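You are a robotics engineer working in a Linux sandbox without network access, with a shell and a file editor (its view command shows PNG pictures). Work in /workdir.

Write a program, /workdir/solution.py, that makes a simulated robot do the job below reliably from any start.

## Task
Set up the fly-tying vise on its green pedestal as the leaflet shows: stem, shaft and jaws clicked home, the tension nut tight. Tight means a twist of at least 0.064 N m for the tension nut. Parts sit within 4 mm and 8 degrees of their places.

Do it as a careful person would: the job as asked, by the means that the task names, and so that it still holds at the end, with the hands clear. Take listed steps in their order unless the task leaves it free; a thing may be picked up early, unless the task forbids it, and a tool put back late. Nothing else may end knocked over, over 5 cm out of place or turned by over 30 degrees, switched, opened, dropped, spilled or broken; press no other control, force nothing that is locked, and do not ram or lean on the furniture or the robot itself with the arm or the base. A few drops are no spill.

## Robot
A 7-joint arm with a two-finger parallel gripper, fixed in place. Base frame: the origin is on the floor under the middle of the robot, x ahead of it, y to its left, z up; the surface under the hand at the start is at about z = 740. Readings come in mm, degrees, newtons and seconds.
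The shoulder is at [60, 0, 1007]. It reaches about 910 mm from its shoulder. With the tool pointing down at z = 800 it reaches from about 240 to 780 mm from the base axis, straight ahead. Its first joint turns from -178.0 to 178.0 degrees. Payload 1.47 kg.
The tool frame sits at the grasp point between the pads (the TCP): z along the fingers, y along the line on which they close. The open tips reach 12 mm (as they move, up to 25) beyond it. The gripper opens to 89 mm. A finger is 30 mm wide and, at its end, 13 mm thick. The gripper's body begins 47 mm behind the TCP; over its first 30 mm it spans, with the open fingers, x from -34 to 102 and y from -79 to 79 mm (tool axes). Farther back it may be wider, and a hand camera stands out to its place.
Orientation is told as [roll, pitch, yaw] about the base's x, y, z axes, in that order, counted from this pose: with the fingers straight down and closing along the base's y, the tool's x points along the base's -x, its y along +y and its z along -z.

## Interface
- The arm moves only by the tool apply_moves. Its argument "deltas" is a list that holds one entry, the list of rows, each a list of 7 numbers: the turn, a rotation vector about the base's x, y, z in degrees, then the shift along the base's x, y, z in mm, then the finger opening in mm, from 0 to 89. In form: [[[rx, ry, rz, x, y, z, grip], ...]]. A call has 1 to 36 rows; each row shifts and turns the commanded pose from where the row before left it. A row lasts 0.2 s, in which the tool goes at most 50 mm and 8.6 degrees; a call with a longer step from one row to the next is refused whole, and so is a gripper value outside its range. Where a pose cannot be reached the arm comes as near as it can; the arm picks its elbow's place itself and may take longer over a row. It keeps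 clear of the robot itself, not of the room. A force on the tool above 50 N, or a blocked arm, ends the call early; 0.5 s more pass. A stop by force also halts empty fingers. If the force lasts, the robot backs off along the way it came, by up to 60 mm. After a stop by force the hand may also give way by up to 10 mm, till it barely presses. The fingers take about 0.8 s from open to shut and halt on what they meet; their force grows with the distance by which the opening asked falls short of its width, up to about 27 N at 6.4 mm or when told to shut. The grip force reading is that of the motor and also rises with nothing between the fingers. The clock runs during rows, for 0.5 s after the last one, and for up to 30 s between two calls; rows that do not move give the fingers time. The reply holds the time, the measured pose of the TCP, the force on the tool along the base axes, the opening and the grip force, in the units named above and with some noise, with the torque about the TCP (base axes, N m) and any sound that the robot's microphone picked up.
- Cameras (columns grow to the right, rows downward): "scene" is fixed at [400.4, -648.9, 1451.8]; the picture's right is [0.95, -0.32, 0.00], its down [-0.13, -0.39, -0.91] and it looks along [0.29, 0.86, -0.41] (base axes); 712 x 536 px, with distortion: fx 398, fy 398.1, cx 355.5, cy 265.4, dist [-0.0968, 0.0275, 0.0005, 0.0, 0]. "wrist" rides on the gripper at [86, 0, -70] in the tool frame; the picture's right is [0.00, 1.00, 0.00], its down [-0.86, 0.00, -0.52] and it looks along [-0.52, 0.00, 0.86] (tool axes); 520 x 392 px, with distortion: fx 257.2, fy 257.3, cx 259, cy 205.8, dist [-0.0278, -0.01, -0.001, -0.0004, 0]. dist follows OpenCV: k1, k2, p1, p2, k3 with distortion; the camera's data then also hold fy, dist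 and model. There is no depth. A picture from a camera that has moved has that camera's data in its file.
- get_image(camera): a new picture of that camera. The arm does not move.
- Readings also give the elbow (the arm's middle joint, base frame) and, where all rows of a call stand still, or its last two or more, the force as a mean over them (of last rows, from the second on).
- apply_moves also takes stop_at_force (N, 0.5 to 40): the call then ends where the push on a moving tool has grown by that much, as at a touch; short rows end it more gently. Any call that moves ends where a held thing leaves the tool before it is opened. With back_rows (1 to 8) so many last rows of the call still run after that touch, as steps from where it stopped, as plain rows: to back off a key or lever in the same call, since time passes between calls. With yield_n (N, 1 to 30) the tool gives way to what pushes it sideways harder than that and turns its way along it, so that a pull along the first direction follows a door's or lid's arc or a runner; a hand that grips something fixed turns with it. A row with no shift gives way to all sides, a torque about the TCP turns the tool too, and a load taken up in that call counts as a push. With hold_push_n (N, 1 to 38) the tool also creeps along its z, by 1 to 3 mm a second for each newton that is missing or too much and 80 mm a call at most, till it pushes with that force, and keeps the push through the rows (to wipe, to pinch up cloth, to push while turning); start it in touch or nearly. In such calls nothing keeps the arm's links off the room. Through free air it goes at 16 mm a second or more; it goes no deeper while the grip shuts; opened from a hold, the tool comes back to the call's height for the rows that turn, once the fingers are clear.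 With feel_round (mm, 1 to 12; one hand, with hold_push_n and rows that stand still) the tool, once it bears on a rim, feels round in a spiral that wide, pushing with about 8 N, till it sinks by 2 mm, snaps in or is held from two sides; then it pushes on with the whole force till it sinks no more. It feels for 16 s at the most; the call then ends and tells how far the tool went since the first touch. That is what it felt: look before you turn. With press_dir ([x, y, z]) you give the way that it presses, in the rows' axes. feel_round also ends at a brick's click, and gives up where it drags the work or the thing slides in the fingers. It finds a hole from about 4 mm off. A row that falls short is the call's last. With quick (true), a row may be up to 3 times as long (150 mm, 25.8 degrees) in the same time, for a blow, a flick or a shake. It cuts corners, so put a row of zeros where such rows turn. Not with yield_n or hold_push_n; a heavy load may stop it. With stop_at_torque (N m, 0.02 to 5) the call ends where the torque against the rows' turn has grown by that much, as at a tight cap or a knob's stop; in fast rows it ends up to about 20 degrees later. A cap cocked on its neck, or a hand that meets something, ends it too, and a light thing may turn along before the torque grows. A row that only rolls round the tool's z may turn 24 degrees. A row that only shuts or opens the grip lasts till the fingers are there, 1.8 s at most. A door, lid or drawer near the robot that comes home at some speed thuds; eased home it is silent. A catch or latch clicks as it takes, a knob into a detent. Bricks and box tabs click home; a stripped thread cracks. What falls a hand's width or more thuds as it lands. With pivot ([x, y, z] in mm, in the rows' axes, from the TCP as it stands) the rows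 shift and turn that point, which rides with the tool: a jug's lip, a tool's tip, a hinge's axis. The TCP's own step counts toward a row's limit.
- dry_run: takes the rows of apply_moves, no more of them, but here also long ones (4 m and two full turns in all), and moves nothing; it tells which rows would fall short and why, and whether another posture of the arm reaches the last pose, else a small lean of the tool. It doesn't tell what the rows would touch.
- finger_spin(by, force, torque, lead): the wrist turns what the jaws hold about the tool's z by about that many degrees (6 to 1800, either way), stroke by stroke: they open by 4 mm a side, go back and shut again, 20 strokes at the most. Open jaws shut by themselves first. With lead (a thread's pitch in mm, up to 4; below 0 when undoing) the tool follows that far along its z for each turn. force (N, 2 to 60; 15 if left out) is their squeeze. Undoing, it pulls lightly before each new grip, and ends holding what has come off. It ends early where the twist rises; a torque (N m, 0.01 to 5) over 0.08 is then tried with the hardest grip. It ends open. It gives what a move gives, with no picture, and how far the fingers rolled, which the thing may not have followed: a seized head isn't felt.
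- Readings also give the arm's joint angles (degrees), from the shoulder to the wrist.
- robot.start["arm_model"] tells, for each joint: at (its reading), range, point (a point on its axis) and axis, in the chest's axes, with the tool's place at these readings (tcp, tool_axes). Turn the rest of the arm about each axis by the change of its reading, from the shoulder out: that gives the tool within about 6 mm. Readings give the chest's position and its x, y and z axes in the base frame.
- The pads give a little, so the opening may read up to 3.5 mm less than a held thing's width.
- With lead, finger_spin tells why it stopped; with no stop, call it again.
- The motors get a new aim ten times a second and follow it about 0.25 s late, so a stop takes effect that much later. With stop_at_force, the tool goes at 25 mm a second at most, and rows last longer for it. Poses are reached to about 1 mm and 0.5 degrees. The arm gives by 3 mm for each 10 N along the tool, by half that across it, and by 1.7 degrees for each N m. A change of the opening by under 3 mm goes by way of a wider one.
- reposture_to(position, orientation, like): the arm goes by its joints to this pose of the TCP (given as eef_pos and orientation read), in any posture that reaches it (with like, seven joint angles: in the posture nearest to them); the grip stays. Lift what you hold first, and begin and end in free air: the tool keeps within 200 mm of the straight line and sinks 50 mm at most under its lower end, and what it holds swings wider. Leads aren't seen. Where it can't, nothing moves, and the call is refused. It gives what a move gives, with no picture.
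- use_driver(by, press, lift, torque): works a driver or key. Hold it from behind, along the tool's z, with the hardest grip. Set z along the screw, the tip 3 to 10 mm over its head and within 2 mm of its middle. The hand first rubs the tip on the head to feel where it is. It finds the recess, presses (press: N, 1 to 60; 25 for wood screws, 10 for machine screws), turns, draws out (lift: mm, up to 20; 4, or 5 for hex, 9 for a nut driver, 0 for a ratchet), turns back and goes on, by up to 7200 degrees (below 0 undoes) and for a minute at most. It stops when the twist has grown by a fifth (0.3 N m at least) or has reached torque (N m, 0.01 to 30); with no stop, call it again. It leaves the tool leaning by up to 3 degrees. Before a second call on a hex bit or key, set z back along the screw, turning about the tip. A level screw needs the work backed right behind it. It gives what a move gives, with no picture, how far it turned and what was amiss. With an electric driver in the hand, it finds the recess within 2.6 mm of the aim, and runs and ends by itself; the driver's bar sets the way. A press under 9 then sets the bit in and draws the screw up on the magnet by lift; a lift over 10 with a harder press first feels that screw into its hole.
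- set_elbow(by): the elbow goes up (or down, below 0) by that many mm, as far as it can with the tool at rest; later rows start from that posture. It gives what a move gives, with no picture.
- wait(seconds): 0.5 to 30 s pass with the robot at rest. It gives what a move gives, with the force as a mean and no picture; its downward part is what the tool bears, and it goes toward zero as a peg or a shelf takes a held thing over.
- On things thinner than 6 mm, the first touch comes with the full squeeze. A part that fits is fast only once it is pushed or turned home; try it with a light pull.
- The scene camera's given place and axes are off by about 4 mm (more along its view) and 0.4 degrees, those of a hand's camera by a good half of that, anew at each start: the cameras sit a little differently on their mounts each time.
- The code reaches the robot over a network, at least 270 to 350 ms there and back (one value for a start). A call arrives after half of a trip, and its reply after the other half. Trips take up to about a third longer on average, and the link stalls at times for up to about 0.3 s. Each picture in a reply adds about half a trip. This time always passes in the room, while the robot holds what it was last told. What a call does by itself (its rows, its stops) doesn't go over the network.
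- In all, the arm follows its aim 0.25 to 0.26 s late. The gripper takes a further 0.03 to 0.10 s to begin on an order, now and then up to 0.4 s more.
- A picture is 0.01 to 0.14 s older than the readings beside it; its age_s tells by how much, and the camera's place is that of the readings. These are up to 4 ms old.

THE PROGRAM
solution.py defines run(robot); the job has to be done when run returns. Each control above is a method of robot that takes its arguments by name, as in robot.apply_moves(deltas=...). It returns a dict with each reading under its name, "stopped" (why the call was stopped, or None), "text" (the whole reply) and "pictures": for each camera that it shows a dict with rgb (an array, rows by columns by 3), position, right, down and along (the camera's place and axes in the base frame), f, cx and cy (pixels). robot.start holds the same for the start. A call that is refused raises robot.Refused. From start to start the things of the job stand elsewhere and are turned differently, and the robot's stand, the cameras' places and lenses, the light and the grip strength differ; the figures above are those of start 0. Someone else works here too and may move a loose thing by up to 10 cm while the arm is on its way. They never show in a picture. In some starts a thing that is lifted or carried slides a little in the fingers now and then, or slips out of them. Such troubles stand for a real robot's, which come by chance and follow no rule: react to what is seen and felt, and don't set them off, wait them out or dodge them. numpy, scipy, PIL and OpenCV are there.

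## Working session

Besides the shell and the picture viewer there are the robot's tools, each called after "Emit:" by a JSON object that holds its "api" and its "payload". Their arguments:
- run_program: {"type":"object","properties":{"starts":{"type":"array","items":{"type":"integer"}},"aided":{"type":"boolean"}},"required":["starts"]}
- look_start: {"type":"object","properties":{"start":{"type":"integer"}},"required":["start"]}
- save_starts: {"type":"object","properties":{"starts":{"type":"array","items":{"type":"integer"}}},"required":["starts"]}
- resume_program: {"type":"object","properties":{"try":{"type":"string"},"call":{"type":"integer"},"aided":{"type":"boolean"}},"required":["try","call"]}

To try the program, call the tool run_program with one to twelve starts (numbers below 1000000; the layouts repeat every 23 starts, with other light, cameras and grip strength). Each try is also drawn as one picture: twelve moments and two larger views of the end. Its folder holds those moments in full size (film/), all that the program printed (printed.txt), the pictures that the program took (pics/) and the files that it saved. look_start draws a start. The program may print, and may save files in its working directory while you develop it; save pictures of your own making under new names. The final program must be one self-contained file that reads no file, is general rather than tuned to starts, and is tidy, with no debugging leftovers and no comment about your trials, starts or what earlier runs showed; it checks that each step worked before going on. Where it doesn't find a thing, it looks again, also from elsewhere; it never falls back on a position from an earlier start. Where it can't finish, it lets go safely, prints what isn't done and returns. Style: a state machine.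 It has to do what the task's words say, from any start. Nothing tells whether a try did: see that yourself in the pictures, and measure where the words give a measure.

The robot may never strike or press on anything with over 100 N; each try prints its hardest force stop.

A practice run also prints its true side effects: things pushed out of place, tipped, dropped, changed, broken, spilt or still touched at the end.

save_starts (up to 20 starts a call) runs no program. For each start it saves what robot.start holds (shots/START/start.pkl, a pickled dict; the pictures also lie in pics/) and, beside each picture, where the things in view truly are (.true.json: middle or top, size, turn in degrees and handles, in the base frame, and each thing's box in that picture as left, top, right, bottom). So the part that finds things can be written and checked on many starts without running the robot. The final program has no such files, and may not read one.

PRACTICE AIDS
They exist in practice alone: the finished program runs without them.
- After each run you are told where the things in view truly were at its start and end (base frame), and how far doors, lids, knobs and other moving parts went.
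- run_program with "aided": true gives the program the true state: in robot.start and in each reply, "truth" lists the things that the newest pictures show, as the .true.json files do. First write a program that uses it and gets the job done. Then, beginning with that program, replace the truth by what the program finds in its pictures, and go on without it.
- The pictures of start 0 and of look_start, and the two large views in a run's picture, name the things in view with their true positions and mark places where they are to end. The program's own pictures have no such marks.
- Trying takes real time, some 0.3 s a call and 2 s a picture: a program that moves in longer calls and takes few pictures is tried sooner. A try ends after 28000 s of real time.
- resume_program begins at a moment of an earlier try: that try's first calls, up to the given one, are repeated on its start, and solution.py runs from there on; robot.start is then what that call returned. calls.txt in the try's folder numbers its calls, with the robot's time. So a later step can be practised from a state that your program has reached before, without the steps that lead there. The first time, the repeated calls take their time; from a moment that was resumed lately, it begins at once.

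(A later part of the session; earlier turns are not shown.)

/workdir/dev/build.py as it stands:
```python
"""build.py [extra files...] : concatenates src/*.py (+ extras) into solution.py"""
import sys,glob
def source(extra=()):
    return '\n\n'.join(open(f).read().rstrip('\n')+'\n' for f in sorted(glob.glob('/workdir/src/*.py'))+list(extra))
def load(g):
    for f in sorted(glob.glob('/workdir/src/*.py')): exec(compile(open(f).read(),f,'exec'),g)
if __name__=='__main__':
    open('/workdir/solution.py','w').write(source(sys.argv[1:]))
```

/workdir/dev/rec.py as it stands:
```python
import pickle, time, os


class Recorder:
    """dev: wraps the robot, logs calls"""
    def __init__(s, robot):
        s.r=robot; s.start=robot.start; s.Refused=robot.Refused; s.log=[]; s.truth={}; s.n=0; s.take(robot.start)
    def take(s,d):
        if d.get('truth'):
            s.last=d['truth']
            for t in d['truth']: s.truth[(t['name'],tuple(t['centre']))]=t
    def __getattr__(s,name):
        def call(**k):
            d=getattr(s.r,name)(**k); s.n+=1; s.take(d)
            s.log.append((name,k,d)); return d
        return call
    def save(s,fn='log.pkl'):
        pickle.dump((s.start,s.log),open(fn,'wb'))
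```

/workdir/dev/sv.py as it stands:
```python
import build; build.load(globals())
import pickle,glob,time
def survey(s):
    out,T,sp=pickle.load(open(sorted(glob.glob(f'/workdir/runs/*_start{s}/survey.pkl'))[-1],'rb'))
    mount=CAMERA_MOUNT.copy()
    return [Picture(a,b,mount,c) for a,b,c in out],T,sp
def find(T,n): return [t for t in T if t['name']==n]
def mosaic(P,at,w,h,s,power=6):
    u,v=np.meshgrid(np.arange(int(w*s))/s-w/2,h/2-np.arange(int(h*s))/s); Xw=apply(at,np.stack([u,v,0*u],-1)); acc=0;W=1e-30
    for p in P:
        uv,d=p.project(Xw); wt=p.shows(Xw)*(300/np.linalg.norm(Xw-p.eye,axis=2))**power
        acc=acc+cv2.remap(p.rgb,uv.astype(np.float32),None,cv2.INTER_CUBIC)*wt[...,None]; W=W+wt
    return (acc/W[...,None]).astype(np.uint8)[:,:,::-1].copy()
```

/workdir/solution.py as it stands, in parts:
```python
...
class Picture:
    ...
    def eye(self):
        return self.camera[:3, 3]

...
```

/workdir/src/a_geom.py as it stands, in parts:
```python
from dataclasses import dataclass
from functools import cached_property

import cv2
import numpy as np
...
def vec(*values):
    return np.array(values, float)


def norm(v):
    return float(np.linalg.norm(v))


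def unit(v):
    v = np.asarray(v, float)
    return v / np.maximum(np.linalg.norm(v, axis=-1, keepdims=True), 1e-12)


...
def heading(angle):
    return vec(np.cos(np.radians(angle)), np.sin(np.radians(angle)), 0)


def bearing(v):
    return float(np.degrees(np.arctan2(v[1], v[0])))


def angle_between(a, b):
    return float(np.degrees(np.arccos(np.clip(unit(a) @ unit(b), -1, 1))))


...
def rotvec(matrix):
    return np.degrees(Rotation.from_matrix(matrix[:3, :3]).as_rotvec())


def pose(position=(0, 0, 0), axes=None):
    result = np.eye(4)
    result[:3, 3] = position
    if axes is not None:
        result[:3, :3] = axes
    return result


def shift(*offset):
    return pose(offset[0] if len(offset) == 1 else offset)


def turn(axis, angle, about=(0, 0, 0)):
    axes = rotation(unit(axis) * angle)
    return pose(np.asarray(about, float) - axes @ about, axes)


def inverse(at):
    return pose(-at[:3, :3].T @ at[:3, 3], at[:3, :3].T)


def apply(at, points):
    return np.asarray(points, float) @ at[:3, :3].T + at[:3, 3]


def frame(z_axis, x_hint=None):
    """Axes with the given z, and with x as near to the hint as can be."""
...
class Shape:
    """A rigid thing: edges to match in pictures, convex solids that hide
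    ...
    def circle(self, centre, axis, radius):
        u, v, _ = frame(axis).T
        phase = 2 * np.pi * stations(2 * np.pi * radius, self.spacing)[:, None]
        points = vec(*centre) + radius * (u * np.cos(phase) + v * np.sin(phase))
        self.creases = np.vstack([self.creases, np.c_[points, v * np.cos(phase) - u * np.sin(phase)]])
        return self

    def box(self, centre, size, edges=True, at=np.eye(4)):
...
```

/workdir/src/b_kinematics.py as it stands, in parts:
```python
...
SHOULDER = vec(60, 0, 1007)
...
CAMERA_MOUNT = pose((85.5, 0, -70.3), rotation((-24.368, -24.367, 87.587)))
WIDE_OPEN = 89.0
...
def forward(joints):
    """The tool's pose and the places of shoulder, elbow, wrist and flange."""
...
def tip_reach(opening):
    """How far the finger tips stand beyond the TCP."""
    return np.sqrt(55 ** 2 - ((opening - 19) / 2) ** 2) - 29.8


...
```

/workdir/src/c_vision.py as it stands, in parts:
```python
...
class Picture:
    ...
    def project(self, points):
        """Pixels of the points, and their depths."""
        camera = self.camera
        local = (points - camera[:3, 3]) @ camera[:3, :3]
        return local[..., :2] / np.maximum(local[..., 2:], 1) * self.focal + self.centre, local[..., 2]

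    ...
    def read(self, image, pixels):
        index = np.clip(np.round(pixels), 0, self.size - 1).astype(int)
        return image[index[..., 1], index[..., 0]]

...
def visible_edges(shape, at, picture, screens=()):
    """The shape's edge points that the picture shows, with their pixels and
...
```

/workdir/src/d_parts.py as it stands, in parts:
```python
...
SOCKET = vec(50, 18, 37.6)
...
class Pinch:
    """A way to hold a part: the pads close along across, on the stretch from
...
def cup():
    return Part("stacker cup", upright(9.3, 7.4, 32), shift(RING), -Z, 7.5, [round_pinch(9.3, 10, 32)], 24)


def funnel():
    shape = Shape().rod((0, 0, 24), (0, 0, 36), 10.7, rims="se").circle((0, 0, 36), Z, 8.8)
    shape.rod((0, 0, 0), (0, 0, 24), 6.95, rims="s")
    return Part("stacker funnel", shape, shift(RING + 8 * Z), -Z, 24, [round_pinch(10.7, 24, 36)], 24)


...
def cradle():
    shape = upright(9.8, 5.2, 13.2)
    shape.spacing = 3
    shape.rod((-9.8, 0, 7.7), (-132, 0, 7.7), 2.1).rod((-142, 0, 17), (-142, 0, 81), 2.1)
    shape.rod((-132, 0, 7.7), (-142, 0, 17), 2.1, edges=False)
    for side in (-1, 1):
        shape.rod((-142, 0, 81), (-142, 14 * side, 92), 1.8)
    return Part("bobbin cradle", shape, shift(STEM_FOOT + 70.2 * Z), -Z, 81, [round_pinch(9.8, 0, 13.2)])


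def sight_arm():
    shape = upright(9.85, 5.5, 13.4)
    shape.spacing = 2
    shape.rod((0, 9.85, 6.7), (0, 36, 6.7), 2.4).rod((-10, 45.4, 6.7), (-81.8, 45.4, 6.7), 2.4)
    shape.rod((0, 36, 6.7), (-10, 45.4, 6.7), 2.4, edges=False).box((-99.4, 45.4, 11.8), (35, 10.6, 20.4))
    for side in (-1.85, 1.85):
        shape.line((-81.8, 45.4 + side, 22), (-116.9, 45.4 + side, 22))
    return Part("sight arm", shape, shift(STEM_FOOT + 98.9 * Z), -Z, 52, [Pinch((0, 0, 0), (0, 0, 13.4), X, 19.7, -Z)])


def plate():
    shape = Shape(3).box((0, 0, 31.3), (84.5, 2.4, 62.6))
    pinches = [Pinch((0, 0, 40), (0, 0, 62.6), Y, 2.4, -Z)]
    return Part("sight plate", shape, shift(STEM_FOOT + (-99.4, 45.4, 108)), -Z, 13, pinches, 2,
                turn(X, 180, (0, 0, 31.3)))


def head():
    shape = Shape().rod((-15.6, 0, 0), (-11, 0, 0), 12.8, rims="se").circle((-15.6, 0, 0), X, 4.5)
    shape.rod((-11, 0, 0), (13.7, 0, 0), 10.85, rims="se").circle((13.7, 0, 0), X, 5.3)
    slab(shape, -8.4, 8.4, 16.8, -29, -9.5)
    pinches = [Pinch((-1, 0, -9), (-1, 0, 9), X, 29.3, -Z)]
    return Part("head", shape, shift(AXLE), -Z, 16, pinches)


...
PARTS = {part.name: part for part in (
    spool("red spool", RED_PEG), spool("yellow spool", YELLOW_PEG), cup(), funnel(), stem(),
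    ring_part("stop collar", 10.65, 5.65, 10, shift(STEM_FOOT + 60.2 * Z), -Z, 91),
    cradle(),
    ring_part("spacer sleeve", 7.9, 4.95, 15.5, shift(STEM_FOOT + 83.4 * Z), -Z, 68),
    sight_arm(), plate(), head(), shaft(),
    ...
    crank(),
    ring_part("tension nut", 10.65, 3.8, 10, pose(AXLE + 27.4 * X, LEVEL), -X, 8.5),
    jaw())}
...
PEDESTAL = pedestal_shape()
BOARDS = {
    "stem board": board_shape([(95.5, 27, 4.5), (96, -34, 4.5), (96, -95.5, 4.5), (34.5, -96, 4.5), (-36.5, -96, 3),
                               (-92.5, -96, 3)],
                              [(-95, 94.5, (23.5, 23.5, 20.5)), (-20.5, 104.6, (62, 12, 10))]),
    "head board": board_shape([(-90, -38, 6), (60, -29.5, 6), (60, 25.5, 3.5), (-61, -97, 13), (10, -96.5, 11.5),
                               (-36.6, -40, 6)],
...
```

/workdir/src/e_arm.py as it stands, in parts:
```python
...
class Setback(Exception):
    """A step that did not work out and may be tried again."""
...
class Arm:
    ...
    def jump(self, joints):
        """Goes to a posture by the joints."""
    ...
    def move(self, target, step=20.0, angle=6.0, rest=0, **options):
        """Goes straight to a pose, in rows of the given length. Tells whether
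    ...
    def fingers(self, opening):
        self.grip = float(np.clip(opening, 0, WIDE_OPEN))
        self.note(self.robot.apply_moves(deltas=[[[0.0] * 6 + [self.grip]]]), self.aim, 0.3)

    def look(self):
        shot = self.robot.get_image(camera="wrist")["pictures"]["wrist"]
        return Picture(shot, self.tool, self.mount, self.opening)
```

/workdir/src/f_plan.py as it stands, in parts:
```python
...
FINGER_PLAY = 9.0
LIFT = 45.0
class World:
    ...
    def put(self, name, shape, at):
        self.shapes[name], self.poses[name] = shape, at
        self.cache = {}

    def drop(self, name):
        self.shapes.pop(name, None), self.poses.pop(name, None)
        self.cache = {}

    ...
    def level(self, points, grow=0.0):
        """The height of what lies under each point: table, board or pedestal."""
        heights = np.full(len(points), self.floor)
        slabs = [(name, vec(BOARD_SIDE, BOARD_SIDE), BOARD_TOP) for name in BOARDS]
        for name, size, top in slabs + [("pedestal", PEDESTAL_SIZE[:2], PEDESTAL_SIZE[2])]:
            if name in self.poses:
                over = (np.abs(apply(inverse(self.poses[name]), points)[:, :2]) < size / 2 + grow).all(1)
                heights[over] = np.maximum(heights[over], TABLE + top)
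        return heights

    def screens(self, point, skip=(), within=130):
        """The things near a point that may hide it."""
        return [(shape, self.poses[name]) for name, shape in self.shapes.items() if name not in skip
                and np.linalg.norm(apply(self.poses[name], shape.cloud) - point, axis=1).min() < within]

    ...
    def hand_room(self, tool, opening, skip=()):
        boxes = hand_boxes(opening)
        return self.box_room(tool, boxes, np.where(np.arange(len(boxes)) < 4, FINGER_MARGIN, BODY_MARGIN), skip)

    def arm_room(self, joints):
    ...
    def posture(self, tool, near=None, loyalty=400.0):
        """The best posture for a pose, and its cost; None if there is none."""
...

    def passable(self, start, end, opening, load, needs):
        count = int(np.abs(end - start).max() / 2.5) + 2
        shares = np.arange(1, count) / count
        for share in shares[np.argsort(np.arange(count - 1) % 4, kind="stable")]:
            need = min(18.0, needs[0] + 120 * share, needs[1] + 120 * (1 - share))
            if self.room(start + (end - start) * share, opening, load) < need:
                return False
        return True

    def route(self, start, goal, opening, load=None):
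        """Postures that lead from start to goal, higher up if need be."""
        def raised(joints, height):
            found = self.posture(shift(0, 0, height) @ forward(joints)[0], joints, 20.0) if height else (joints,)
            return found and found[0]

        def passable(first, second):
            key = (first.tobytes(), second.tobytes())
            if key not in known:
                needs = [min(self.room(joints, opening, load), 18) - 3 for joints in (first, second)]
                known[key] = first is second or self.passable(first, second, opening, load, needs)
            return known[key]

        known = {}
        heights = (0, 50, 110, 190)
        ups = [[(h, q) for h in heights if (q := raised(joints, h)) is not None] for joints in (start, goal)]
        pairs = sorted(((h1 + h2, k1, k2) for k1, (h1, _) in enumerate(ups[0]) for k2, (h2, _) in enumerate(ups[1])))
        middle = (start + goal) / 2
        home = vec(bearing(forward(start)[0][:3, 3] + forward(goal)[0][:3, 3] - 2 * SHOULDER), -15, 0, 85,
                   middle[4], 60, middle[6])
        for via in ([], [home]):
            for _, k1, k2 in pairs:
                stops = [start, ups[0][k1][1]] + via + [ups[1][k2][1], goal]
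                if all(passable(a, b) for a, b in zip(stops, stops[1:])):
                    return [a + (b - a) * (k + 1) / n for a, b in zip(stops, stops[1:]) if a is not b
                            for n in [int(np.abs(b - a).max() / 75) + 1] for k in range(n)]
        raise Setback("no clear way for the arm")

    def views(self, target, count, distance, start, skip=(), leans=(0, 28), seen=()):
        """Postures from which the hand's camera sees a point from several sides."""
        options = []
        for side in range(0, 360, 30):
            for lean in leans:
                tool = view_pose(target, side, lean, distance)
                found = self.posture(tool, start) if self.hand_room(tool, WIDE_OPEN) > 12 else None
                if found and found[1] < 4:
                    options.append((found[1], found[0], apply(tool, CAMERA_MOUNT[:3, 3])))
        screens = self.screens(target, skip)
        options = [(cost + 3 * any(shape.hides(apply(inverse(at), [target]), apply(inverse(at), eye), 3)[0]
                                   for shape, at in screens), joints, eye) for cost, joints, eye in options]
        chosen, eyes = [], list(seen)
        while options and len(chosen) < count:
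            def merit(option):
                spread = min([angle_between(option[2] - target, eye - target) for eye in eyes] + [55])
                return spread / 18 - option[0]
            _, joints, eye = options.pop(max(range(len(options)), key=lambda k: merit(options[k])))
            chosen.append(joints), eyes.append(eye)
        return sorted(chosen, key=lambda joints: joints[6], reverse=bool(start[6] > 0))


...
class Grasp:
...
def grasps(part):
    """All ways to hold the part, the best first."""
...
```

```bash
cd /workdir; cat >> src/f_plan.py <<'E'


@dataclass
class Transfer:
    """How a part goes from where it lies to where it is wanted."""
    grasp: Grasp
    at: np.ndarray          # the part's pose now, and
    goal: np.ndarray        # its pose then, both as the grasp takes it
    above: np.ndarray       # the posture from which the hand comes down
    before: np.ndarray      # the posture from which the part goes on
    short: float            # how far short of home the hand has to let go
    cost: float


def pick_posture(world, tool, width):
    """The posture that starts a grasp with this pose, and its cost."""
    if tool[2, 2] > 0.02 or abs(tool[2, 1]) > 0.6:
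        return None
    opening = min(width + FINGER_PLAY, WIDE_OPEN)
    room = min(world.hand_room(tool @ shift(0, 0, -back), opening) for back in (0, 12, 28, LIFT))
    there = world.posture(tool) if room >= 0 else None
    above = there and world.posture(tool @ shift(0, 0, -LIFT), there[0], 20.0)
    lifted = above and world.posture(shift(LIFT * Z) @ tool, there[0], 20.0)
    if lifted and max(np.abs(other[0] - there[0]).max() for other in (above, lifted)) < 35:
        return above[0], there[1] + max(0, 2 - room) / 4
    return None


def place_posture(world, tool, width, way, depth, shorts):
    """The posture that starts putting a part on along way, its cost, and how
    far short of home it must be let go."""
    if tool[2, 2] > 0.3:
        return None
    opening = min(width + FINGER_PLAY, WIDE_OPEN)
    for short in shorts:
        end = shift(-short * way) @ tool
        if world.hand_room(end, opening) >= 0:
            break
    else:
        return None
    stops = [shift(-back * way) @ tool for back in np.linspace(depth + 30, short, 5)[:-1]]
    stops += [end @ shift(0, 0, -back) for back in (25, LIFT)]
    there = world.posture(end) if all(world.hand_room(stop, opening) >= 0 for stop in stops) else None
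    before = there and world.posture(stops[0], there[0], 20.0)
    away = before and world.posture(stops[-1], there[0], 20.0)
    if away and max(np.abs(other[0] - there[0]).max() for other in (before, away)) < 45:
        return before[0], there[1] + short / 40, short
    return None


def plan_transfer(world, part, at, goal, way, depth, allowed=None):
    """The best grasp that suits both where the part lies and where it goes."""
    best = None
    shorts = (0, 4, 8, 12, 16, 20, 24, 28) if depth > 60 else (0,)
    for grasp in grasps(part):
        if best and grasp.cost + 0.15 > best.cost:
            break
        if allowed and not allowed(grasp):
            continue
        picks = [(found[1], k, found[0]) for k, twin in enumerate(part.twins)
                 if (found := pick_posture(world, at @ twin @ grasp.tool, grasp.width))]
        places = [(found[1], k, found[0], found[2]) for k, twin in enumerate(part.twins if picks else [])
                  if (found := place_posture(world, goal @ twin @ grasp.tool, grasp.width, way, depth, shorts))]
        if places:
            pick, place = min(picks, key=lambda p: p[0]), min(places, key=lambda p: p[0])
            cost = grasp.cost + (pick[0] + place[0]) / 2
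            if not best or cost < best.cost:
                best = Transfer(grasp, at @ part.twins[pick[1]], goal @ part.twins[place[1]], pick[2], place[2],
                                place[3], cost)
    return best
E
cat > dev/x_w1.py <<'E'
def at4(x,y,z,yaw=0): return shift(x,y,z)@turn(Z,yaw)
def world1():
    w=World(); H=at4(651.4,25.9,748,-44); S=at4(241.6,447.7,748,-45.9)
    w.put('head board',BOARDS['head board'],H); w.put('stem board',BOARDS['stem board'],S); w.put('pedestal',PEDESTAL,at4(545.2,236.8,740,-135))
    P={'red spool':at4(175,629,740),'yellow spool':at4(109,578,740),'stacker cup':at4(696,139,748),'stacker funnel':at4(463,118,740),
    'stem':S@shift(-95,94.5,0),'stop collar':at4(60,395,740),'bobbin cradle':at4(*(vec(341,209,740)+69.5*heading(-32)),-32)@turn(Y,-3),'spacer sleeve':at4(382,302,740),
    'sight arm':at4(*(vec(401,468,755)+54*heading(-174)-21.5*heading(-84)),-174)@turn(Y,-6)@shift(0,0,-6),'sight plate':S@shift(-20.5,104.6,0),
    'head':H@shift(-87,84.5,29),'shaft':H@shift(33,84.8,37.6),'washer':at4(687,-1,748),'crank':at4(661.4,-116.3,754,175)@turn(Y,4),'tension nut':H@shift(-36.6,-40,8.5),'jaws':H@shift(-34.3,14.5,8.3)}
    for n,a in P.items(): w.put(n,PARTS[n].shape,a)
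    a,b=vec(550,522,740),vec(836,219,740)
    L=Shape().box((0,150,100),(420,300,200),edges=False); L.cloud=np.array([(x,s*.5,s*.866) for x in range(-210,211,15) for s in range(0,301,15)],float)
    L.solids=[]
    w.put('leaflet',L,at4(*(a+b)/2,bearing(b-a)))
    return w
E
cat > dev/t_plan.py <<'E'
from sv import *
exec(open('x_w1.py').read())
w=world1(); w.put('pedestal',PEDESTAL,at4(545.2,236.8,740,26-125)); q=vec(30,0,0,90,0,70,0)
for n,p in PARTS.items():
    t=time.time(); ped=w.poses['pedestal']
    V=w.views(apply(w.poses[n],p.middle),3,120,q,(n,)); t1=time.time()
    T=plan_transfer(w,p,w.poses[n],ped@p.goal,ped[:3,:3]@p.way,p.depth); t2=time.time()
    if T is None: print(n,'NONE',t2-t1); w.put(n,p.shape,ped@p.goal); continue
    w.drop(n); r=w.route(T.above,T.before,T.grasp.width,(p.shape,inverse(T.grasp.tool))); t3=time.time()
    print(n,len(V),'t %.1f %.1f %.1f'%(t1-t,t2-t1,t3-t2),'cost %.2f'%T.cost,'lean %.0f'%angle_between((T.at@T.grasp.tool)[:3,2],-Z),'short',T.short,inverse(T.grasp.tool)[:3,3].round(1),T.above.round(),T.before.round(),len(r))
    w.put(n,p.shape,T.goal)
E
cd dev; python t_plan.py
```

```text
Traceback (most recent call last):
  File "/workdir/dev/t_plan.py", line 9, in <module>
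    w.drop(n); r=w.route(T.above,T.before,T.grasp.width,(p.shape,inverse(T.grasp.tool))); t3=time.time()
                 ~~~~~~~^^^^^^^^^^^^^^^^^^^^^^^^^^^^^^^^^^^^^^^^^^^^^^^^^^^^^^^^^^^^^^^^
  File "/workdir/src/f_plan.py", line 130, in route
    raise Setback("no clear way for the arm")
sv.Setback: no clear way for the arm
```

```bash
cd /workdir/dev; cat > t_dbg.py <<'E'
from sv import *
exec(open('x_w1.py').read())
w=world1(); w.put('pedestal',PEDESTAL,at4(545.2,236.8,740,26-125)); q=vec(30,0,0,90,0,70,0)
n='red spool';p=PARTS[n];ped=w.poses['pedestal']
T=plan_transfer(w,p,w.poses[n],ped@p.goal,ped[:3,:3]@p.way,p.depth); print(T); w.drop(n)
for s in np.linspace(0,1,11):
    j=T.above+(T.before-T.above)*s; print(w.arm_room(j),w.hand_room(forward(j)[0],20),w.room(j,20,(p.shape,inverse(T.grasp.tool))))
E
python t_dbg.py | tail -14
```

```text
         1.00000000e+00]]), above=array([ 79.05874833,  42.39695718,   0.78747146,  81.72211475,
        -0.64131765,  55.88528937, 140.        ]), before=array([ 3.03229742e+01,  2.01838068e+01, -2.53661345e-01,  1.13941990e+02,
        1.21927225e-01,  4.58744504e+01, -1.26000000e+02]), short=0, cost=np.float64(0.045105594918862964))
46.9224135152422 8.017167625553157 8.017167625553157
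17.62381387854917 -17.086887953885338 -17.086887953885338
20.15835768738593 -16.65035177655409 -16.65035177655409
51.57010875119664 -3.770976113284121 -3.770976113284121
94.98032433608986 16.0250269609993 16.0250269609993
141.72751477250011 25.0 25.0
164.061657569001 25.0 25.0
165.76163006564923 25.0 25.0
167.15609083304707 25.0 25.0
168.23633540327467 25.0 25.0
168.99418151041095 25.0 25.0
```

```bash
cd /workdir; python - <<'E'
s=open('src/f_plan.py').read()
a=s.index("    def passable(self"); b=s.index("    def views(self")
s=s[:a]+'''    def route(self, start, goal, opening, load=None):
        """Postures that lead from start to goal, higher up if need be."""
        def raised(joints):
            options = [(0, joints)]
            for height in (50, 110, 190):
                found = self.posture(shift(height * Z) @ forward(joints)[0], joints, 20.0)
                if found and passable(joints, found[0], 1.0):
                    options.append((height, found[0]))
            return options

        def passable(first, second, margin):
            ends = [self.room(joints, opening, load) - 3 for joints in (first, second)]
            count = int(np.abs(second - first).max() / 2.5) + 2
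            shares = np.arange(1, count) / count
            return all(self.room(first + (second - first) * share, opening, load)
                       >= min(margin, ends[0] + 120 * share, ends[1] + 120 * (1 - share))
                       for share in shares[np.argsort(np.arange(count - 1) % 4, kind="stable")])

        def stages(stops):
            return [a + (b - a) * (k + 1) / count for a, b in zip(stops, stops[1:]) if a is not b
                    for count in [int(np.abs(b - a).max() / 75) + 1] for k in range(count)]

        if passable(start, goal, 18):
            return stages([start, goal])
        ends = sorted(product(raised(start), raised(goal)), key=lambda pair: pair[0][0] + pair[1][0])
        middle = (start + goal) / 2
        home = vec(bearing(forward(start)[0][:3, 3] + forward(goal)[0][:3, 3] - 2 * SHOULDER), -15, 0, 85,
                   middle[4], 60, middle[6])
        for margin, via in product((18, 6), ([], [home])):
            for (_, first), (_, last) in ends:
                stops = [first] + via + [last]
                if all(passable(a, b, margin) for a, b in zip(stops, stops[1:])):
                    return stages([start] + stops + [goal])
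        raise Setback("no clear way for the arm")

'''+s[b:]
s=s.replace('''            pick, place = min(picks, key=lambda p: p[0]), min(places, key=lambda p: p[0])
            cost = grasp.cost + (pick[0] + place[0]) / 2
''','''            cost, pick, place = min(((grasp.cost + (a[0] + b[0]) / 2 + abs(a[2][6] - b[2][6]) / 1500, a, b)
                                     for a, b in product(picks, places)), key=lambda option: option[0])
''')
open('src/f_plan.py','w').write(s)
s=open('src/a_geom.py').read()
s=s.replace("from functools import cached_property\n","from functools import cached_property\nfrom itertools import product\n")
open('src/a_geom.py','w').write(s)
E
cd dev; python t_plan.py
```

```text
red spool 3 t 0.0 0.8 0.1 cost 0.05 lean 0 short 0 [ 0.   0.  28.2] [  79.   42.    1.   82.   -1.   56. -100.] [ 30.  20.  -0. 114.   0.  46. -96.] 2
yellow spool 3 t 0.0 0.7 0.1 cost 0.05 lean 0 short 0 [ 0.   0.  28.2] [ 85.  31.  -0. 101.   0.  48. 100.] [ 25.  16.   2. 120.  -1.  44.  96.] 2
stacker cup 3 t 0.0 0.4 0.1 cost 0.00 lean 0 short 0 [ 0.   0.  36.4] [ 13.  44.  -1.  77.   1.  60. -78.] [ 34.  25.  -1. 107.   0.  48. -78.] 3
stacker funnel 3 t 0.1 0.4 0.1 cost 0.08 lean 0 short 0 [ 0.   0.  47.2] [ 21.   3.  -5. 138.   0.  39. -44.] [ 34.  22.  -1. 105.   0.  53. -48.] 2
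stem 3 t 0.0 0.6 0.1 cost 0.29 lean 0 short 0 [  0.   0. 145.] [ 74.  29.  -1.  83.   1.  68. -62.] [ 17.  12.   3. 105.  -1.  63. -60.] 3
stop collar 3 t 0.0 3.8 0.0 cost 0.81 lean 0 short 28 [ 0.   0.  26.4] [ 90.   2.  -0. 144.   0.  34. 120.] [ 17.  11.   4. 103.  -1.  65. 120.] 1
bobbin cradle 3 t 0.0 0.3 0.1 cost 0.86 lean 3 short 16 [ 0.   0.  28.2] [  20.   -2.    9.  148.   -4.   32. -116.] [ 17.  11.   4. 103.  -1.  66. -60.] 3
spacer sleeve 3 t 0.0 0.7 0.1 cost 0.42 lean 0 short 4 [ 0.   0.  26.4] [ 39.   9.   4. 134.  -1.  36. 134.] [ 23.  11.  -3. 103.   1.  65. 134.] 2
sight arm 3 t 0.0 0.2 0.1 cost 0.67 lean 6 short 0 [ 0.   0.  28.2] [ 53.  30.   6. 100.   2.  54. 140.] [ 17.  11.   4. 103.  -1.  66.  30.] 4
sight plate 3 t 0.0 0.2 0.1 cost 0.01 lean 0 short 0 [ 0.   0.  65.8] [ 65.  29.   1.  96.  -1.  55. 112.] [ 25.  30.   2.  74.  -1.  75. 126.] 2
head 3 t 0.0 3.0 0.2 cost 2.57 lean 60 short 0 [-0.   1.  23.5] [-10.  43.  -3. 123. -66. -56.  16.] [ 63.  11. -15. 133.  85. -45. -42.] 4
shaft 3 t 0.0 0.3 0.2 cost 0.38 lean 0 short 0 [-20.    0.   -0.6] [   8.   47.   -2.   71.    1.   62. -130.] [ 29.  26.   2.  90.  -1.  64. -50.] 4
washer 3 t 0.1 10.7 0.2 cost 1.07 lean 0 short 0 [ 0.   0.  26.4] [  1.  39.  -2.  86.   2.  55. -16.] [-25.  28.   5. 121.  79.  93. -14.] 3
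crank 3 t 0.1 0.4 0.2 cost 0.75 lean 4 short 0 [ 0.   0.  21.7] [-12.  33.   1.  97.  -0.  46.  -6.] [-37.  30.  19. 121.  76.  88.  32.] 3
tension nut 3 t 0.1 0.9 0.3 cost 0.30 lean 0 short 0 [ 0.   0.  23.2] [   3.   23.   -1.  111.    1.   46. -134.] [ -25.   28.    6.  121.   80.   93. -134.] 3
jaws 3 t 0.1 0.3 0.2 cost 0.31 lean 10 short 0 [-17.7   3.1  27.7] [   1.   33.    3.   93.    7.   61. -136.] [ 29.  20.  -2. 100.  11.  54. -60.] 3
```

```bash
cd /workdir/dev; cat > t_dbg.py <<'E'
from sv import *
exec(open('x_w1.py').read())
w=world1(); w.put('pedestal',PEDESTAL,at4(545.2,236.8,740,26-125)); ped=w.poses['pedestal']
for n,p in PARTS.items():
    if n=='head': break
    w.put(n,p.shape,ped@p.goal)
for g in grasps(p)[:2]:
    t=w.poses[n]@g.tool; print([w.hand_room(t@shift(0,0,-b),38) for b in (0,12,28,45)],pick_posture(w,t,g.width))
    t=ped@p.goal@g.tool; print([w.hand_room(t@shift(0,0,-b),38) for b in (0,12,28,45)],place_posture(w,t,g.width,-Z,16,(0,)),w.posture(t))
E
python t_dbg.py | tail -14
```

```text
[np.float64(-19.440614473807386), np.float64(-18.064031026564862), np.float64(-3.2416444731946967), np.float64(6.644747856066886)] None
[np.float64(14.354320609989161), np.float64(21.560789762984978), 25.0, 25.0] (array([ 17.56531642,  10.68486972,   3.25274746, 100.89638196,
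        -0.64813245,  68.43681983,  30.        ]), np.float64(0.0010580977164214413), 0) (array([ 18.13199996,  12.60157237,   2.61915427, 106.04342096,
        -0.65081127,  61.3693057 ,  30.        ]), np.float64(0.0010580977164214413))
[np.float64(-19.440614473807273), np.float64(-18.06403102656475), np.float64(-3.2416444731946967), np.float64(6.644747856066886)] None
[np.float64(14.354320609989161), np.float64(21.560789762984978), 25.0, 25.0] (array([  17.56531642,   10.68486972,    3.25274746,  100.89638196,
         -0.64813245,   68.43681983, -150.        ]), np.float64(0.041058097716421806), 0) (array([  18.13199996,   12.60157237,    2.61915427,  106.04342096,
         -0.65081127,   61.3693057 , -150.        ]), np.float64(0.041058097716421806))
```

```bash
cd /workdir; python - <<'E'
s=open('src/d_parts.py').read()
s=s.replace("pinches = [Pinch((-1, 0, -9), (-1, 0, 9), X, 29.3, -Z)]","pinches = [Pinch((-1, 0, -9), (-1, 0, 9), X, 29.3, -Z), Pinch((-4, 0, 0), (13, 0, 0), Y, 21.7, -Z, 0.1)]")
open('src/d_parts.py','w').write(s)
E
cat > dev/dbg.py <<'E'
DRAW=[]
def snap(tag,shape,at,pictures,screens=(),S=300):
    ims=[]
    for p in pictures[:4]:
        _,uv,_=visible_edges(shape,at,p,screens)
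        allv=p.project(apply(at,shape.cloud))[0]; allv=np.clip(allv,0,p.size)
        c=(allv.max(0)+allv.min(0))/2; k=S/((allv.max(0)-allv.min(0)).max()+40)
        M=np.array([[-k,0,S/2+k*c[0]],[0,-k,S/2+k*c[1]]]); im=cv2.warpAffine(p.rgb[:,:,::-1].copy(),M,(S,S),flags=cv2.INTER_CUBIC)
        im=(255*(im/255.)**.7).astype(np.uint8)
        for u in uv@M[:,:2].T+M[:,2]: cv2.circle(im,(int(u[0]*8),int(u[1]*8)),5,(0,255,0),-1,cv2.LINE_AA,3)
        cv2.putText(im,tag,(3,14),0,.45,(0,255,255),1); ims.append(im)
    cv2.imwrite('f%03d_%s.png'%(len(DRAW),tag.replace(' ','_')),np.hstack(ims)); DRAW.append(1)
def fmt(at):
    return '%s r%s'%(at[:3,3].round(2),rotvec(at).round(1))
def extra(reply):
    keys=('time_s','eef_pos','orientation','contact_force','moment','opening','gripper_force','joint angles','elbow','chest','mean force')
    return ' | '.join(l for l in reply['text'].split('\n') if l.strip() and not l.startswith(keys))
E
cat > dev/x_job.py <<'E'
class Job:
    def __init__(s,robot):
        s.robot=robot; s.arm=Arm(robot); s.world=world1(); s.load=None; s.done=[]
    def travel(s,q):
        for j in s.world.route(s.arm.joints,q,s.arm.opening,s.load): s.arm.jump(j)
    def hop(s,tool):
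        s.arm.jump(s.world.posture(tool,s.arm.joints,20.)[0])
    def pictures(s,target,count,distance,skip=(),**k):
        out=[]
        for q in s.world.views(target,count,distance,s.arm.joints,skip,**k): s.travel(q); out.append(s.arm.look())
        return out
    def calibrate(s):
        w=s.world; ped=w.poses['pedestal']
        P=s.pictures(apply(ped,(10,0,25)),4,150,('pedestal',))+s.pictures(apply(ped,SOCKET),3,105,('pedestal',))
        m=fit(PEDESTAL,ped,(5,5,.01,.01,.01,3),P,w.screens(ped[:3,3],('pedestal',)),ROUGH+FINE,True)
        w.put('pedestal',PEDESTAL,m.at); print('ped',fmt(m.at),m.score,'cal',fmt(inverse(CAMERA_MOUNT)@s.arm.mount)); snap('ped',PEDESTAL,m.at,P)
    def reped(s):
        w=s.world; ped=w.poses['pedestal']
        P=s.pictures(apply(ped,(10,0,25)),3,140,('pedestal',))
        m=fit(PEDESTAL,ped,(9,9,.01,.01,.01,9),P,w.screens(ped[:3,3],('pedestal',)),((20,8),(14,5))+ROUGH)
        w.put('pedestal',PEDESTAL,m.at); print('ped',fmt(m.at),m.score)
    def locate(s,n,spread=(4,4,1,1.5,1.5,4),tag='loc'):
        w=s.world;p=PARTS[n]; c=apply(w.poses[n],p.middle)
        P=s.pictures(c,3,95+.7*p.radius,(n,)); sc=w.screens(c,(n,))
        m=fit(p.shape,w.poses[n],spread,P,sc); snap(tag+' '+n,p.shape,m.at,P,sc)
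        w.put(n,p.shape,m.at); return m
    def pick(s,n):
        w=s.world;p=PARTS[n];a=s.arm; m=s.locate(n); print('==',n,'call',s.robot.n,fmt(m.at),'%.2f'%m.score); ped=w.poses['pedestal']; s.way=ped[:3,:3]@p.way
        T=s.T=plan_transfer(w,p,w.poses[n],ped@p.goal,s.way,p.depth); tool=T.at@T.grasp.tool
        s.travel(T.above); a.fingers(T.grasp.width+FINGER_PLAY)
        ok=a.move(tool,step=3,stop_at_force=4); off=(inverse(tool)@a.tool)[:3,3]
        a.fingers(0); w.drop(n); s.held=shift(-off*(1,0,1))@inverse(T.grasp.tool)
        print(' pick',ok,'lean %.0f'%angle_between(tool[:3,2],-Z),'off',off.round(2),'open',a.opening,'w',T.grasp.width,a.reply['gripper_force'],a.force,extra(a.reply))
        if n=='jaws': a.move(shift(-19*T.at[:3,0])@a.aim,step=2,stop_at_force=10); print(' pull',a.force,extra(a.reply))
        a.move(shift(LIFT*Z)@a.aim,step=3,stop_at_force=10); print(' lift',a.opening,a.force,extra(a.reply))
        s.load=(p.shape,s.held)
        s.travel(T.before); s.inhand(n)
    def inhand(s,n):
        a=s.arm;p=PARTS[n]; pic=a.look(); pic.carrier=np.eye(4); pic.opening=a.opening+3
        m=fit(p.shape,s.held,(1.5,.3,1.5,1,2,1),[pic]); snap('hand '+n,p.shape,m.at,[pic]); d=m.at@inverse(s.held)
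        print(' hand',(m.at[:3,3]-s.held[:3,3]).round(2),rotvec(d).round(1),'%.2f'%m.score,m.points,'open',a.opening); s.fitted=m.at
    def at_back(s,back): return shift(-back*s.way)@s.T.goal@inverse(s.held)
    def report(s,tag):
        a=s.arm; e=apply(s.T.goal,(0,0,0))-apply(a.tool@s.held,(0,0,0)); print(' ',tag,'left %.2f'%(e@s.way),'side',(e-s.way*(e@s.way)).round(2),'F %.1f'%(a.force@s.way),a.force,a.reply['moment'],extra(a.reply))
    def put(s,n,force=5,over=2):
        a=s.arm;p=PARTS[n];T=s.T
        s.hop(s.at_back(p.depth+5))
        a.move(s.at_back(T.short or -over),step=1.5,stop_at_force=force); s.report('in')
    def release(s,n):
        a=s.arm;p=PARTS[n];T=s.T
        a.fingers(T.grasp.width+FINGER_PLAY); s.load=None; s.world.put(n,p.shape,T.goal)
        a.move(a.aim@shift(0,0,-LIFT),step=5,stop_at_force=6)
        if a.reply['stopped']: print('  back',extra(a.reply))
        s.hop(shift(45*Z)@a.aim); a.fingers(89)
        m=s.locate(n,(2,2,6,2,2,5),'end'); d=inverse(s.world.poses['pedestal']); print('  end',((d@m.at)[:3,3]-(d@T.goal)[:3,3]).round(2),rotvec(d@m.at@inverse(d@T.goal)).round(1),'%.2f'%m.score)
    def checkpoint(s,tag):
        pickle.dump((s.world.poses,s.arm.mount,s.load and s.load[1],{k:getattr(s,k) for k in('way','held') if hasattr(s,k)},hasattr(s,'T') and (s.T.grasp.__dict__,{**s.T.__dict__,'grasp':0})),open(f'ck_{tag.replace(" ","_")}.pkl','wb')); print('CK',tag,'call',s.robot.n+BASE)
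    def restore(s,fn,n=None):
        poses,mount,held,d,T=pickle.load(open(fn,'rb')); s.arm.mount[:]=mount; s.__dict__.update(d)
        for k in list(s.world.poses):
            if k in poses: s.world.put(k,s.world.shapes[k],poses[k])
            else: s.world.drop(k)
        if T: s.T=Transfer(**{**T[1],'grasp':Grasp(**T[0])})
        if held is not None: s.load=(PARTS[n].shape,held); s.arm.grip=0
BASE=0
E
cat > dev/x_run.py <<'E'
def run(robot):
    np.set_printoptions(suppress=True,linewidth=200)
    R=Recorder(robot); J=Job(R); J.arm.fingers(89); J.calibrate(); J.checkpoint('cal')
    for n in list(PARTS)[:4]:
        J.pick(n); J.put(n); J.release(n); J.checkpoint(n)
E
python dev/build.py dev/rec.py dev/dbg.py dev/x_w1.py dev/x_job.py dev/x_run.py
```

```text
(no output)
```

Emit:
{"api": "run_program", "payload": {"starts": [1]}}

```text
start 1: the program ran to its end; ended at 281 s after 158 calls; force stops 0; side effects: none; picture: runs/015_start1/film.png
truly, at the start (base frame, mm): vise pedestal middle [545.0, 237.0, 759.0], turned -135.0 degrees; thread spool middle [175.0, 629.0, 754.0], turned -150.0 degrees; thread spool middle [109.0, 578.0, 754.0], turned -67.0 degrees; stacker cup middle [696.0, 139.0, 764.0], turned 168.0 degrees; stacker funnel middle [463.0, 118.0, 758.0], turned 6.0 degrees; stop collar middle [60.0, 395.0, 745.0], turned -35.0 degrees; bobbin cradle middle [341.0, 209.0, 784.0], turned -32.0 degrees; spacer sleeve middle [382.0, 302.0, 748.0], turned 158.0 degrees; sight plate arm middle [401.0, 468.0, 756.0], turned -174.0 degrees; sight plate middle [303.0, 535.0, 779.0], turned -46.0 degrees; vise head middle [647.0, 148.0, 769.0], turned -134.0 degrees; friction washer middle [687.0, -1.0, 750.0], turned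 45.0 degrees; crank handle middle [632.0, -114.0, 752.0], turned 85.0 degrees; vise stem middle [243.0, 582.0, 824.0], turned -46.0 degrees; rotary shaft middle [740.0, 58.0, 770.0], turned -134.0 degrees; tension nut middle [597.0, 22.0, 761.0], turned -44.0 degrees
truly, at the end (base frame, mm): vise pedestal middle [545.0, 237.0, 759.0], turned -135.0 degrees; thread spool middle [537.0, 277.0, 770.0], turned 165.0 degrees; thread spool middle [509.0, 248.0, 770.0], turned -127.0 degrees; stacker cup middle [567.0, 304.0, 772.0], turned -175.0 degrees; stacker funnel middle [567.0, 304.0, 782.0], turned 22.0 degrees; stop collar middle [60.0, 395.0, 745.0], turned -35.0 degrees; bobbin cradle middle [341.0, 209.0, 784.0], turned -32.0 degrees; spacer sleeve middle [382.0, 302.0, 748.0], turned 158.0 degrees; sight plate arm middle [401.0, 468.0, 756.0], turned -174.0 degrees; sight plate middle [303.0, 535.0, 779.0], turned -46.0 degrees; crank handle middle [632.0, -114.0, 752.0], turned 85.0 degrees; vise stem middle [243.0, 582.0, 824.0], turned -46.0 degrees; rotary shaft middle [740.0, 58.0, 770.0], turned -134.0 degrees; leaflet middle [758.0, 429.0, 873.0], turned -48.0 degrees; head parts board middle [650.0, 27.0, 764.0], turned -44.0 degrees; stem parts board middle [242.0, 447.0, 754.0], turned -46.0 degrees
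urn about the tool's z of: [320.0, -80.0]
 hand [-0.83 -0.08  1.25] [ 0.2 -0.8  0. ] 0.55 127 open 21.7
  in left 0.54 side [-0.36  0.32  0.  ] F -0.7 [-0.9  0.9  0.7] [0.0, 0.02, 0.01] joints allow a turn about the tool's z of: [330.0, -90.0] | stopped in row 18: the force on the tool changed by as much as was asked; the commanded pose now lies on the row's line, as far along as the tool got
  end [-0.53  0.45  0.43] [-0.2  0.1 -0. ] 0.72
CK red spool call 55
== yellow spool call 65 [108.43 577.72 740.52] r[ 0.1 -0.2 -0. ] 0.74
 pick True lean 0 off [ 0.53 -0.04 -0.37] open 22.1 w 20.6 28.2 [-0.09 -0.24  0.18] joints allow a turn about the tool's z of: [210.0, -200.0]
 lift 22.1 [0.8 0.3 0.6] joints allow a turn about the tool's z of: [210.0, -200.0]
 hand [-0.99  0.03  1.23] [-0.2 -0.7 -0. ] 0.62 133 open 22.1
  in left 0.28 side [-0.08  0.37  0.  ] F -0.5 [-0.1 -0.7  0.5] [-0.01, 0.0, -0.03] joints allow a turn about the tool's z of: [210.0, -210.0] | stopped in row 19: the force on the tool changed by as much as was asked; the commanded pose now lies on the row's line, as far along as the tool got
  end [-0.3   0.31  0.37] [-0.   0.3  0. ] 0.73
CK yellow spool call 90
== stacker cup call 101 [696.36 139.62 748.64] r[ 1.  -0.8  0. ] 0.52
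 pick True lean 1 off [-0.52  0.06 -0.07] open 18.6 w 18.6 27.5 [ 0.14 -0.12  0.08] joints allow a turn about the tool's z of: [180.0, -210.0]
 lift 18.6 [ 0.1 -0.1  0. ] joints allow a turn about the tool's z of: [180.0, -210.0]
 hand [-1.16 -0.    2.26] [-0.4 -0.6 -0. ] 0.53 93 open 18.6
  in left 0.38 side [-0.38 -0.39 -0.  ] F -3.4 [-0.6 -1.5  3.4] [-0.02, 0.03, 0.03] joints allow a turn about the tool's z of: [190.0, -220.0]
  end [-0.13 -0.04 -0.56] [-0.1 -0.6 -0. ] 0.64
CK stacker cup call 128
== stacker funnel call 135 [462.5  117.24 740.99] r[ 0.2  0.5 -0. ] 0.57
 pick True lean 1 off [-0.43  0.36 -0.64] open 21.1 w 21.4 28.2 [ 0.02  0.4  -0.04] joints allow a turn about the tool's z of: [350.0, -40.0]
 lift 21.1 [-0.2  0.2 -0.2] joints allow a turn about the tool's z of: [310.0, -40.0]
 hand [-0.57 -0.01  1.4 ] [ 0.1 -0.6  0. ] 0.61 125 open 21.1
  in left 1.51 side [-1.18  0.17 -0.  ] F -1.0 [-0.3 -0.4  1. ] [-0.01, -0.02, 0.02] joints allow a turn about the tool's z of: [340.0, -70.0] | stopped in row 21: the force on the tool changed by as much as was asked; the commanded pose now lies on the row's line, as far along as the tool got
  end [-0.45  0.16  0.52] [-0.4 -0.2  0. ] 0.69
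CK stacker funnel call 158
```

```bash
cd /workdir; grep -E "^CK|^ped" runs/015_start1/printed.txt; sed -i "s/'chest','mean force')/'chest','mean force','joints allow')/; s/return ' | '.join(l for/return ' | '.join(l[:110] for/" dev/dbg.py
cat > dev/x_run.py <<'E'
def run(robot):
    np.set_printoptions(suppress=True,linewidth=200)
    R=Recorder(robot); J=Job(R); J.restore('/workdir/runs/015_start1/ck_cal.pkl'); a=J.arm; w=J.world
    ped=w.poses['pedestal']; c=vec(60.9,28.9,0); p=vec(18,-33.7,0); u=unit(c-p); p=p-2.85*u; width=norm(c-p)
    opts=[ped@pose((c+p)/2+(18+tip_reach(width))*Z,frame(-Z,s*np.cross(u,Z))) for s in(1,-1)]
    tool=min(opts,key=lambda t:w.posture(turn(Z,25,ped[:3,3])@t)[1])
    J.travel(w.posture(shift(45*Z)@tool)[0]); a.move(tool,step=3,stop_at_force=5); a.fingers(0); print(a.opening,width,extra(a.reply))
    for k in range(5):
        t=a.aim
        for i in range(2): a.move(turn(Z,5*(i+1),ped[:3,3])@t,step=2,angle=1.5)
        print(a.opening,a.force,a.reply['moment'],extra(a.reply))
    a.fingers(89); a.move(shift(45*Z)@a.aim); w.put('pedestal',PEDESTAL,ped@turn(Z,50)); J.reped(); print(fmt(ped@turn(Z,50)))
    J.checkpoint('turned')
    for n in list(PARTS)[:5]:
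        J.pick(n); J.checkpoint(n+'_held'); J.put(n); J.release(n); J.checkpoint(n)
E
python dev/build.py dev/rec.py dev/dbg.py dev/x_w1.py dev/x_job.py dev/x_run.py
```

```text
ped [545.16 237.4  740.  ] r[   0.    0. -135.] 0.7423908249675827 cal [ 1.2  -0.13 -0.75] r[0.2 0.  0. ]
CK cal call 18
CK red spool call 55
CK yellow spool call 90
CK stacker cup call 128
CK stacker funnel call 158
```

Emit:
{"api": "resume_program", "payload": {"try": "015_start1", "call": 18, "aided": true}}

```text
start 1: the program crashed; ended at 24 s after 0 calls; force stops 0; side effects: none; picture: runs/016_start1/film.png
truly, at the start (base frame, mm): vise pedestal middle [545.0, 237.0, 759.0], turned -135.0 degrees; thread spool middle [175.0, 629.0, 754.0], turned -150.0 degrees; thread spool middle [109.0, 578.0, 754.0], turned -67.0 degrees; stacker cup middle [696.0, 139.0, 764.0], turned 168.0 degrees; stacker funnel middle [463.0, 118.0, 758.0], turned 6.0 degrees; stop collar middle [60.0, 395.0, 745.0], turned -35.0 degrees; bobbin cradle middle [341.0, 209.0, 784.0], turned -32.0 degrees; spacer sleeve middle [382.0, 302.0, 748.0], turned 158.0 degrees; sight plate arm middle [401.0, 468.0, 756.0], turned -174.0 degrees; sight plate middle [303.0, 535.0, 779.0], turned -46.0 degrees; vise head middle [647.0, 148.0, 769.0], turned -134.0 degrees; friction washer middle [687.0, -1.0, 750.0], turned 45.0 degrees; crank handle middle [632.0, -114.0, 752.0], turned 85.0 degrees; vise stem middle [243.0, 582.0, 824.0], turned -46.0 degrees; rotary shaft middle [740.0, 58.0, 770.0], turned -134.0 degrees; tension nut middle [597.0, 22.0, 761.0], turned -44.0 degrees
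truly, at the end (base frame, mm): vise pedestal middle [545.0, 237.0, 759.0], turned -135.0 degrees; thread spool middle [175.0, 629.0, 754.0], turned -150.0 degrees; thread spool middle [109.0, 578.0, 754.0], turned -67.0 degrees; stacker cup middle [696.0, 139.0, 764.0], turned 168.0 degrees; stacker funnel middle [463.0, 118.0, 758.0], turned 6.0 degrees; stop collar middle [60.0, 395.0, 745.0], turned -35.0 degrees; bobbin cradle middle [341.0, 209.0, 784.0], turned -32.0 degrees; spacer sleeve middle [382.0, 302.0, 748.0], turned 158.0 degrees; sight plate arm middle [401.0, 468.0, 756.0], turned -174.0 degrees; sight plate middle [303.0, 535.0, 779.0], turned -46.0 degrees; vise head middle [647.0, 148.0, 769.0], turned -134.0 degrees; friction washer middle [687.0, -1.0, 750.0], turned 45.0 degrees; crank handle middle [632.0, -114.0, 752.0], turned 85.0 degrees; vise stem middle [243.0, 582.0, 824.0], turned -46.0 degrees; rotary shaft middle [740.0, 58.0, 770.0], turned -134.0 degrees; tension nut middle [597.0, 22.0, 761.0], turned -44.0 degrees
Traceback (most recent call last):
  File "solution.py", line 1142, in run
    R=Recorder(robot); J=Job(R); J.restore('/workdir/runs/015_start1/ck_cal.pkl'); a=J.arm; w=J.world
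                         ~~~^^^
  File "solution.py", line 1075, in __init__
    s.robot=robot; s.arm=Arm(robot); s.world=world1(); s.load=None; s.done=[]
                         ~~~^^^^^^^
  File "solution.py", line 705, in __init__
    self.grip = min(WIDE_OPEN, robot.start["opening"])
                               ~~~~~~~~~~~^^^^^^^^^^^
KeyError: 'opening'
```

```bash
cd /workdir; head -12 $(ls -d runs/* | tail -1)/printed.txt
```

```text
Traceback (most recent call last):
  File "solution.py", line 1142, in run
    R=Recorder(robot); J=Job(R); J.restore('/workdir/runs/015_start1/ck_cal.pkl'); a=J.arm; w=J.world
                         ~~~^^^
  File "solution.py", line 1075, in __init__
    s.robot=robot; s.arm=Arm(robot); s.world=world1(); s.load=None; s.done=[]
                         ~~~^^^^^^^
  File "solution.py", line 705, in __init__
```

```bash
cd /workdir; python - <<'E'
s=open('dev/rec.py').read()
s=s.replace("s.n=0; s.take(robot.start)","s.n=0; s.take(robot.start)\n        if 'opening' not in s.start: s.start=s.wait(seconds=.5)")
open('dev/rec.py','w').write(s)
E
sed -i 's/^def run(robot):/BASE=18\ndef run(robot):/' dev/x_run.py; python dev/build.py dev/rec.py dev/dbg.py dev/x_w1.py dev/x_job.py dev/x_run.py
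```

```text
(no output)
```

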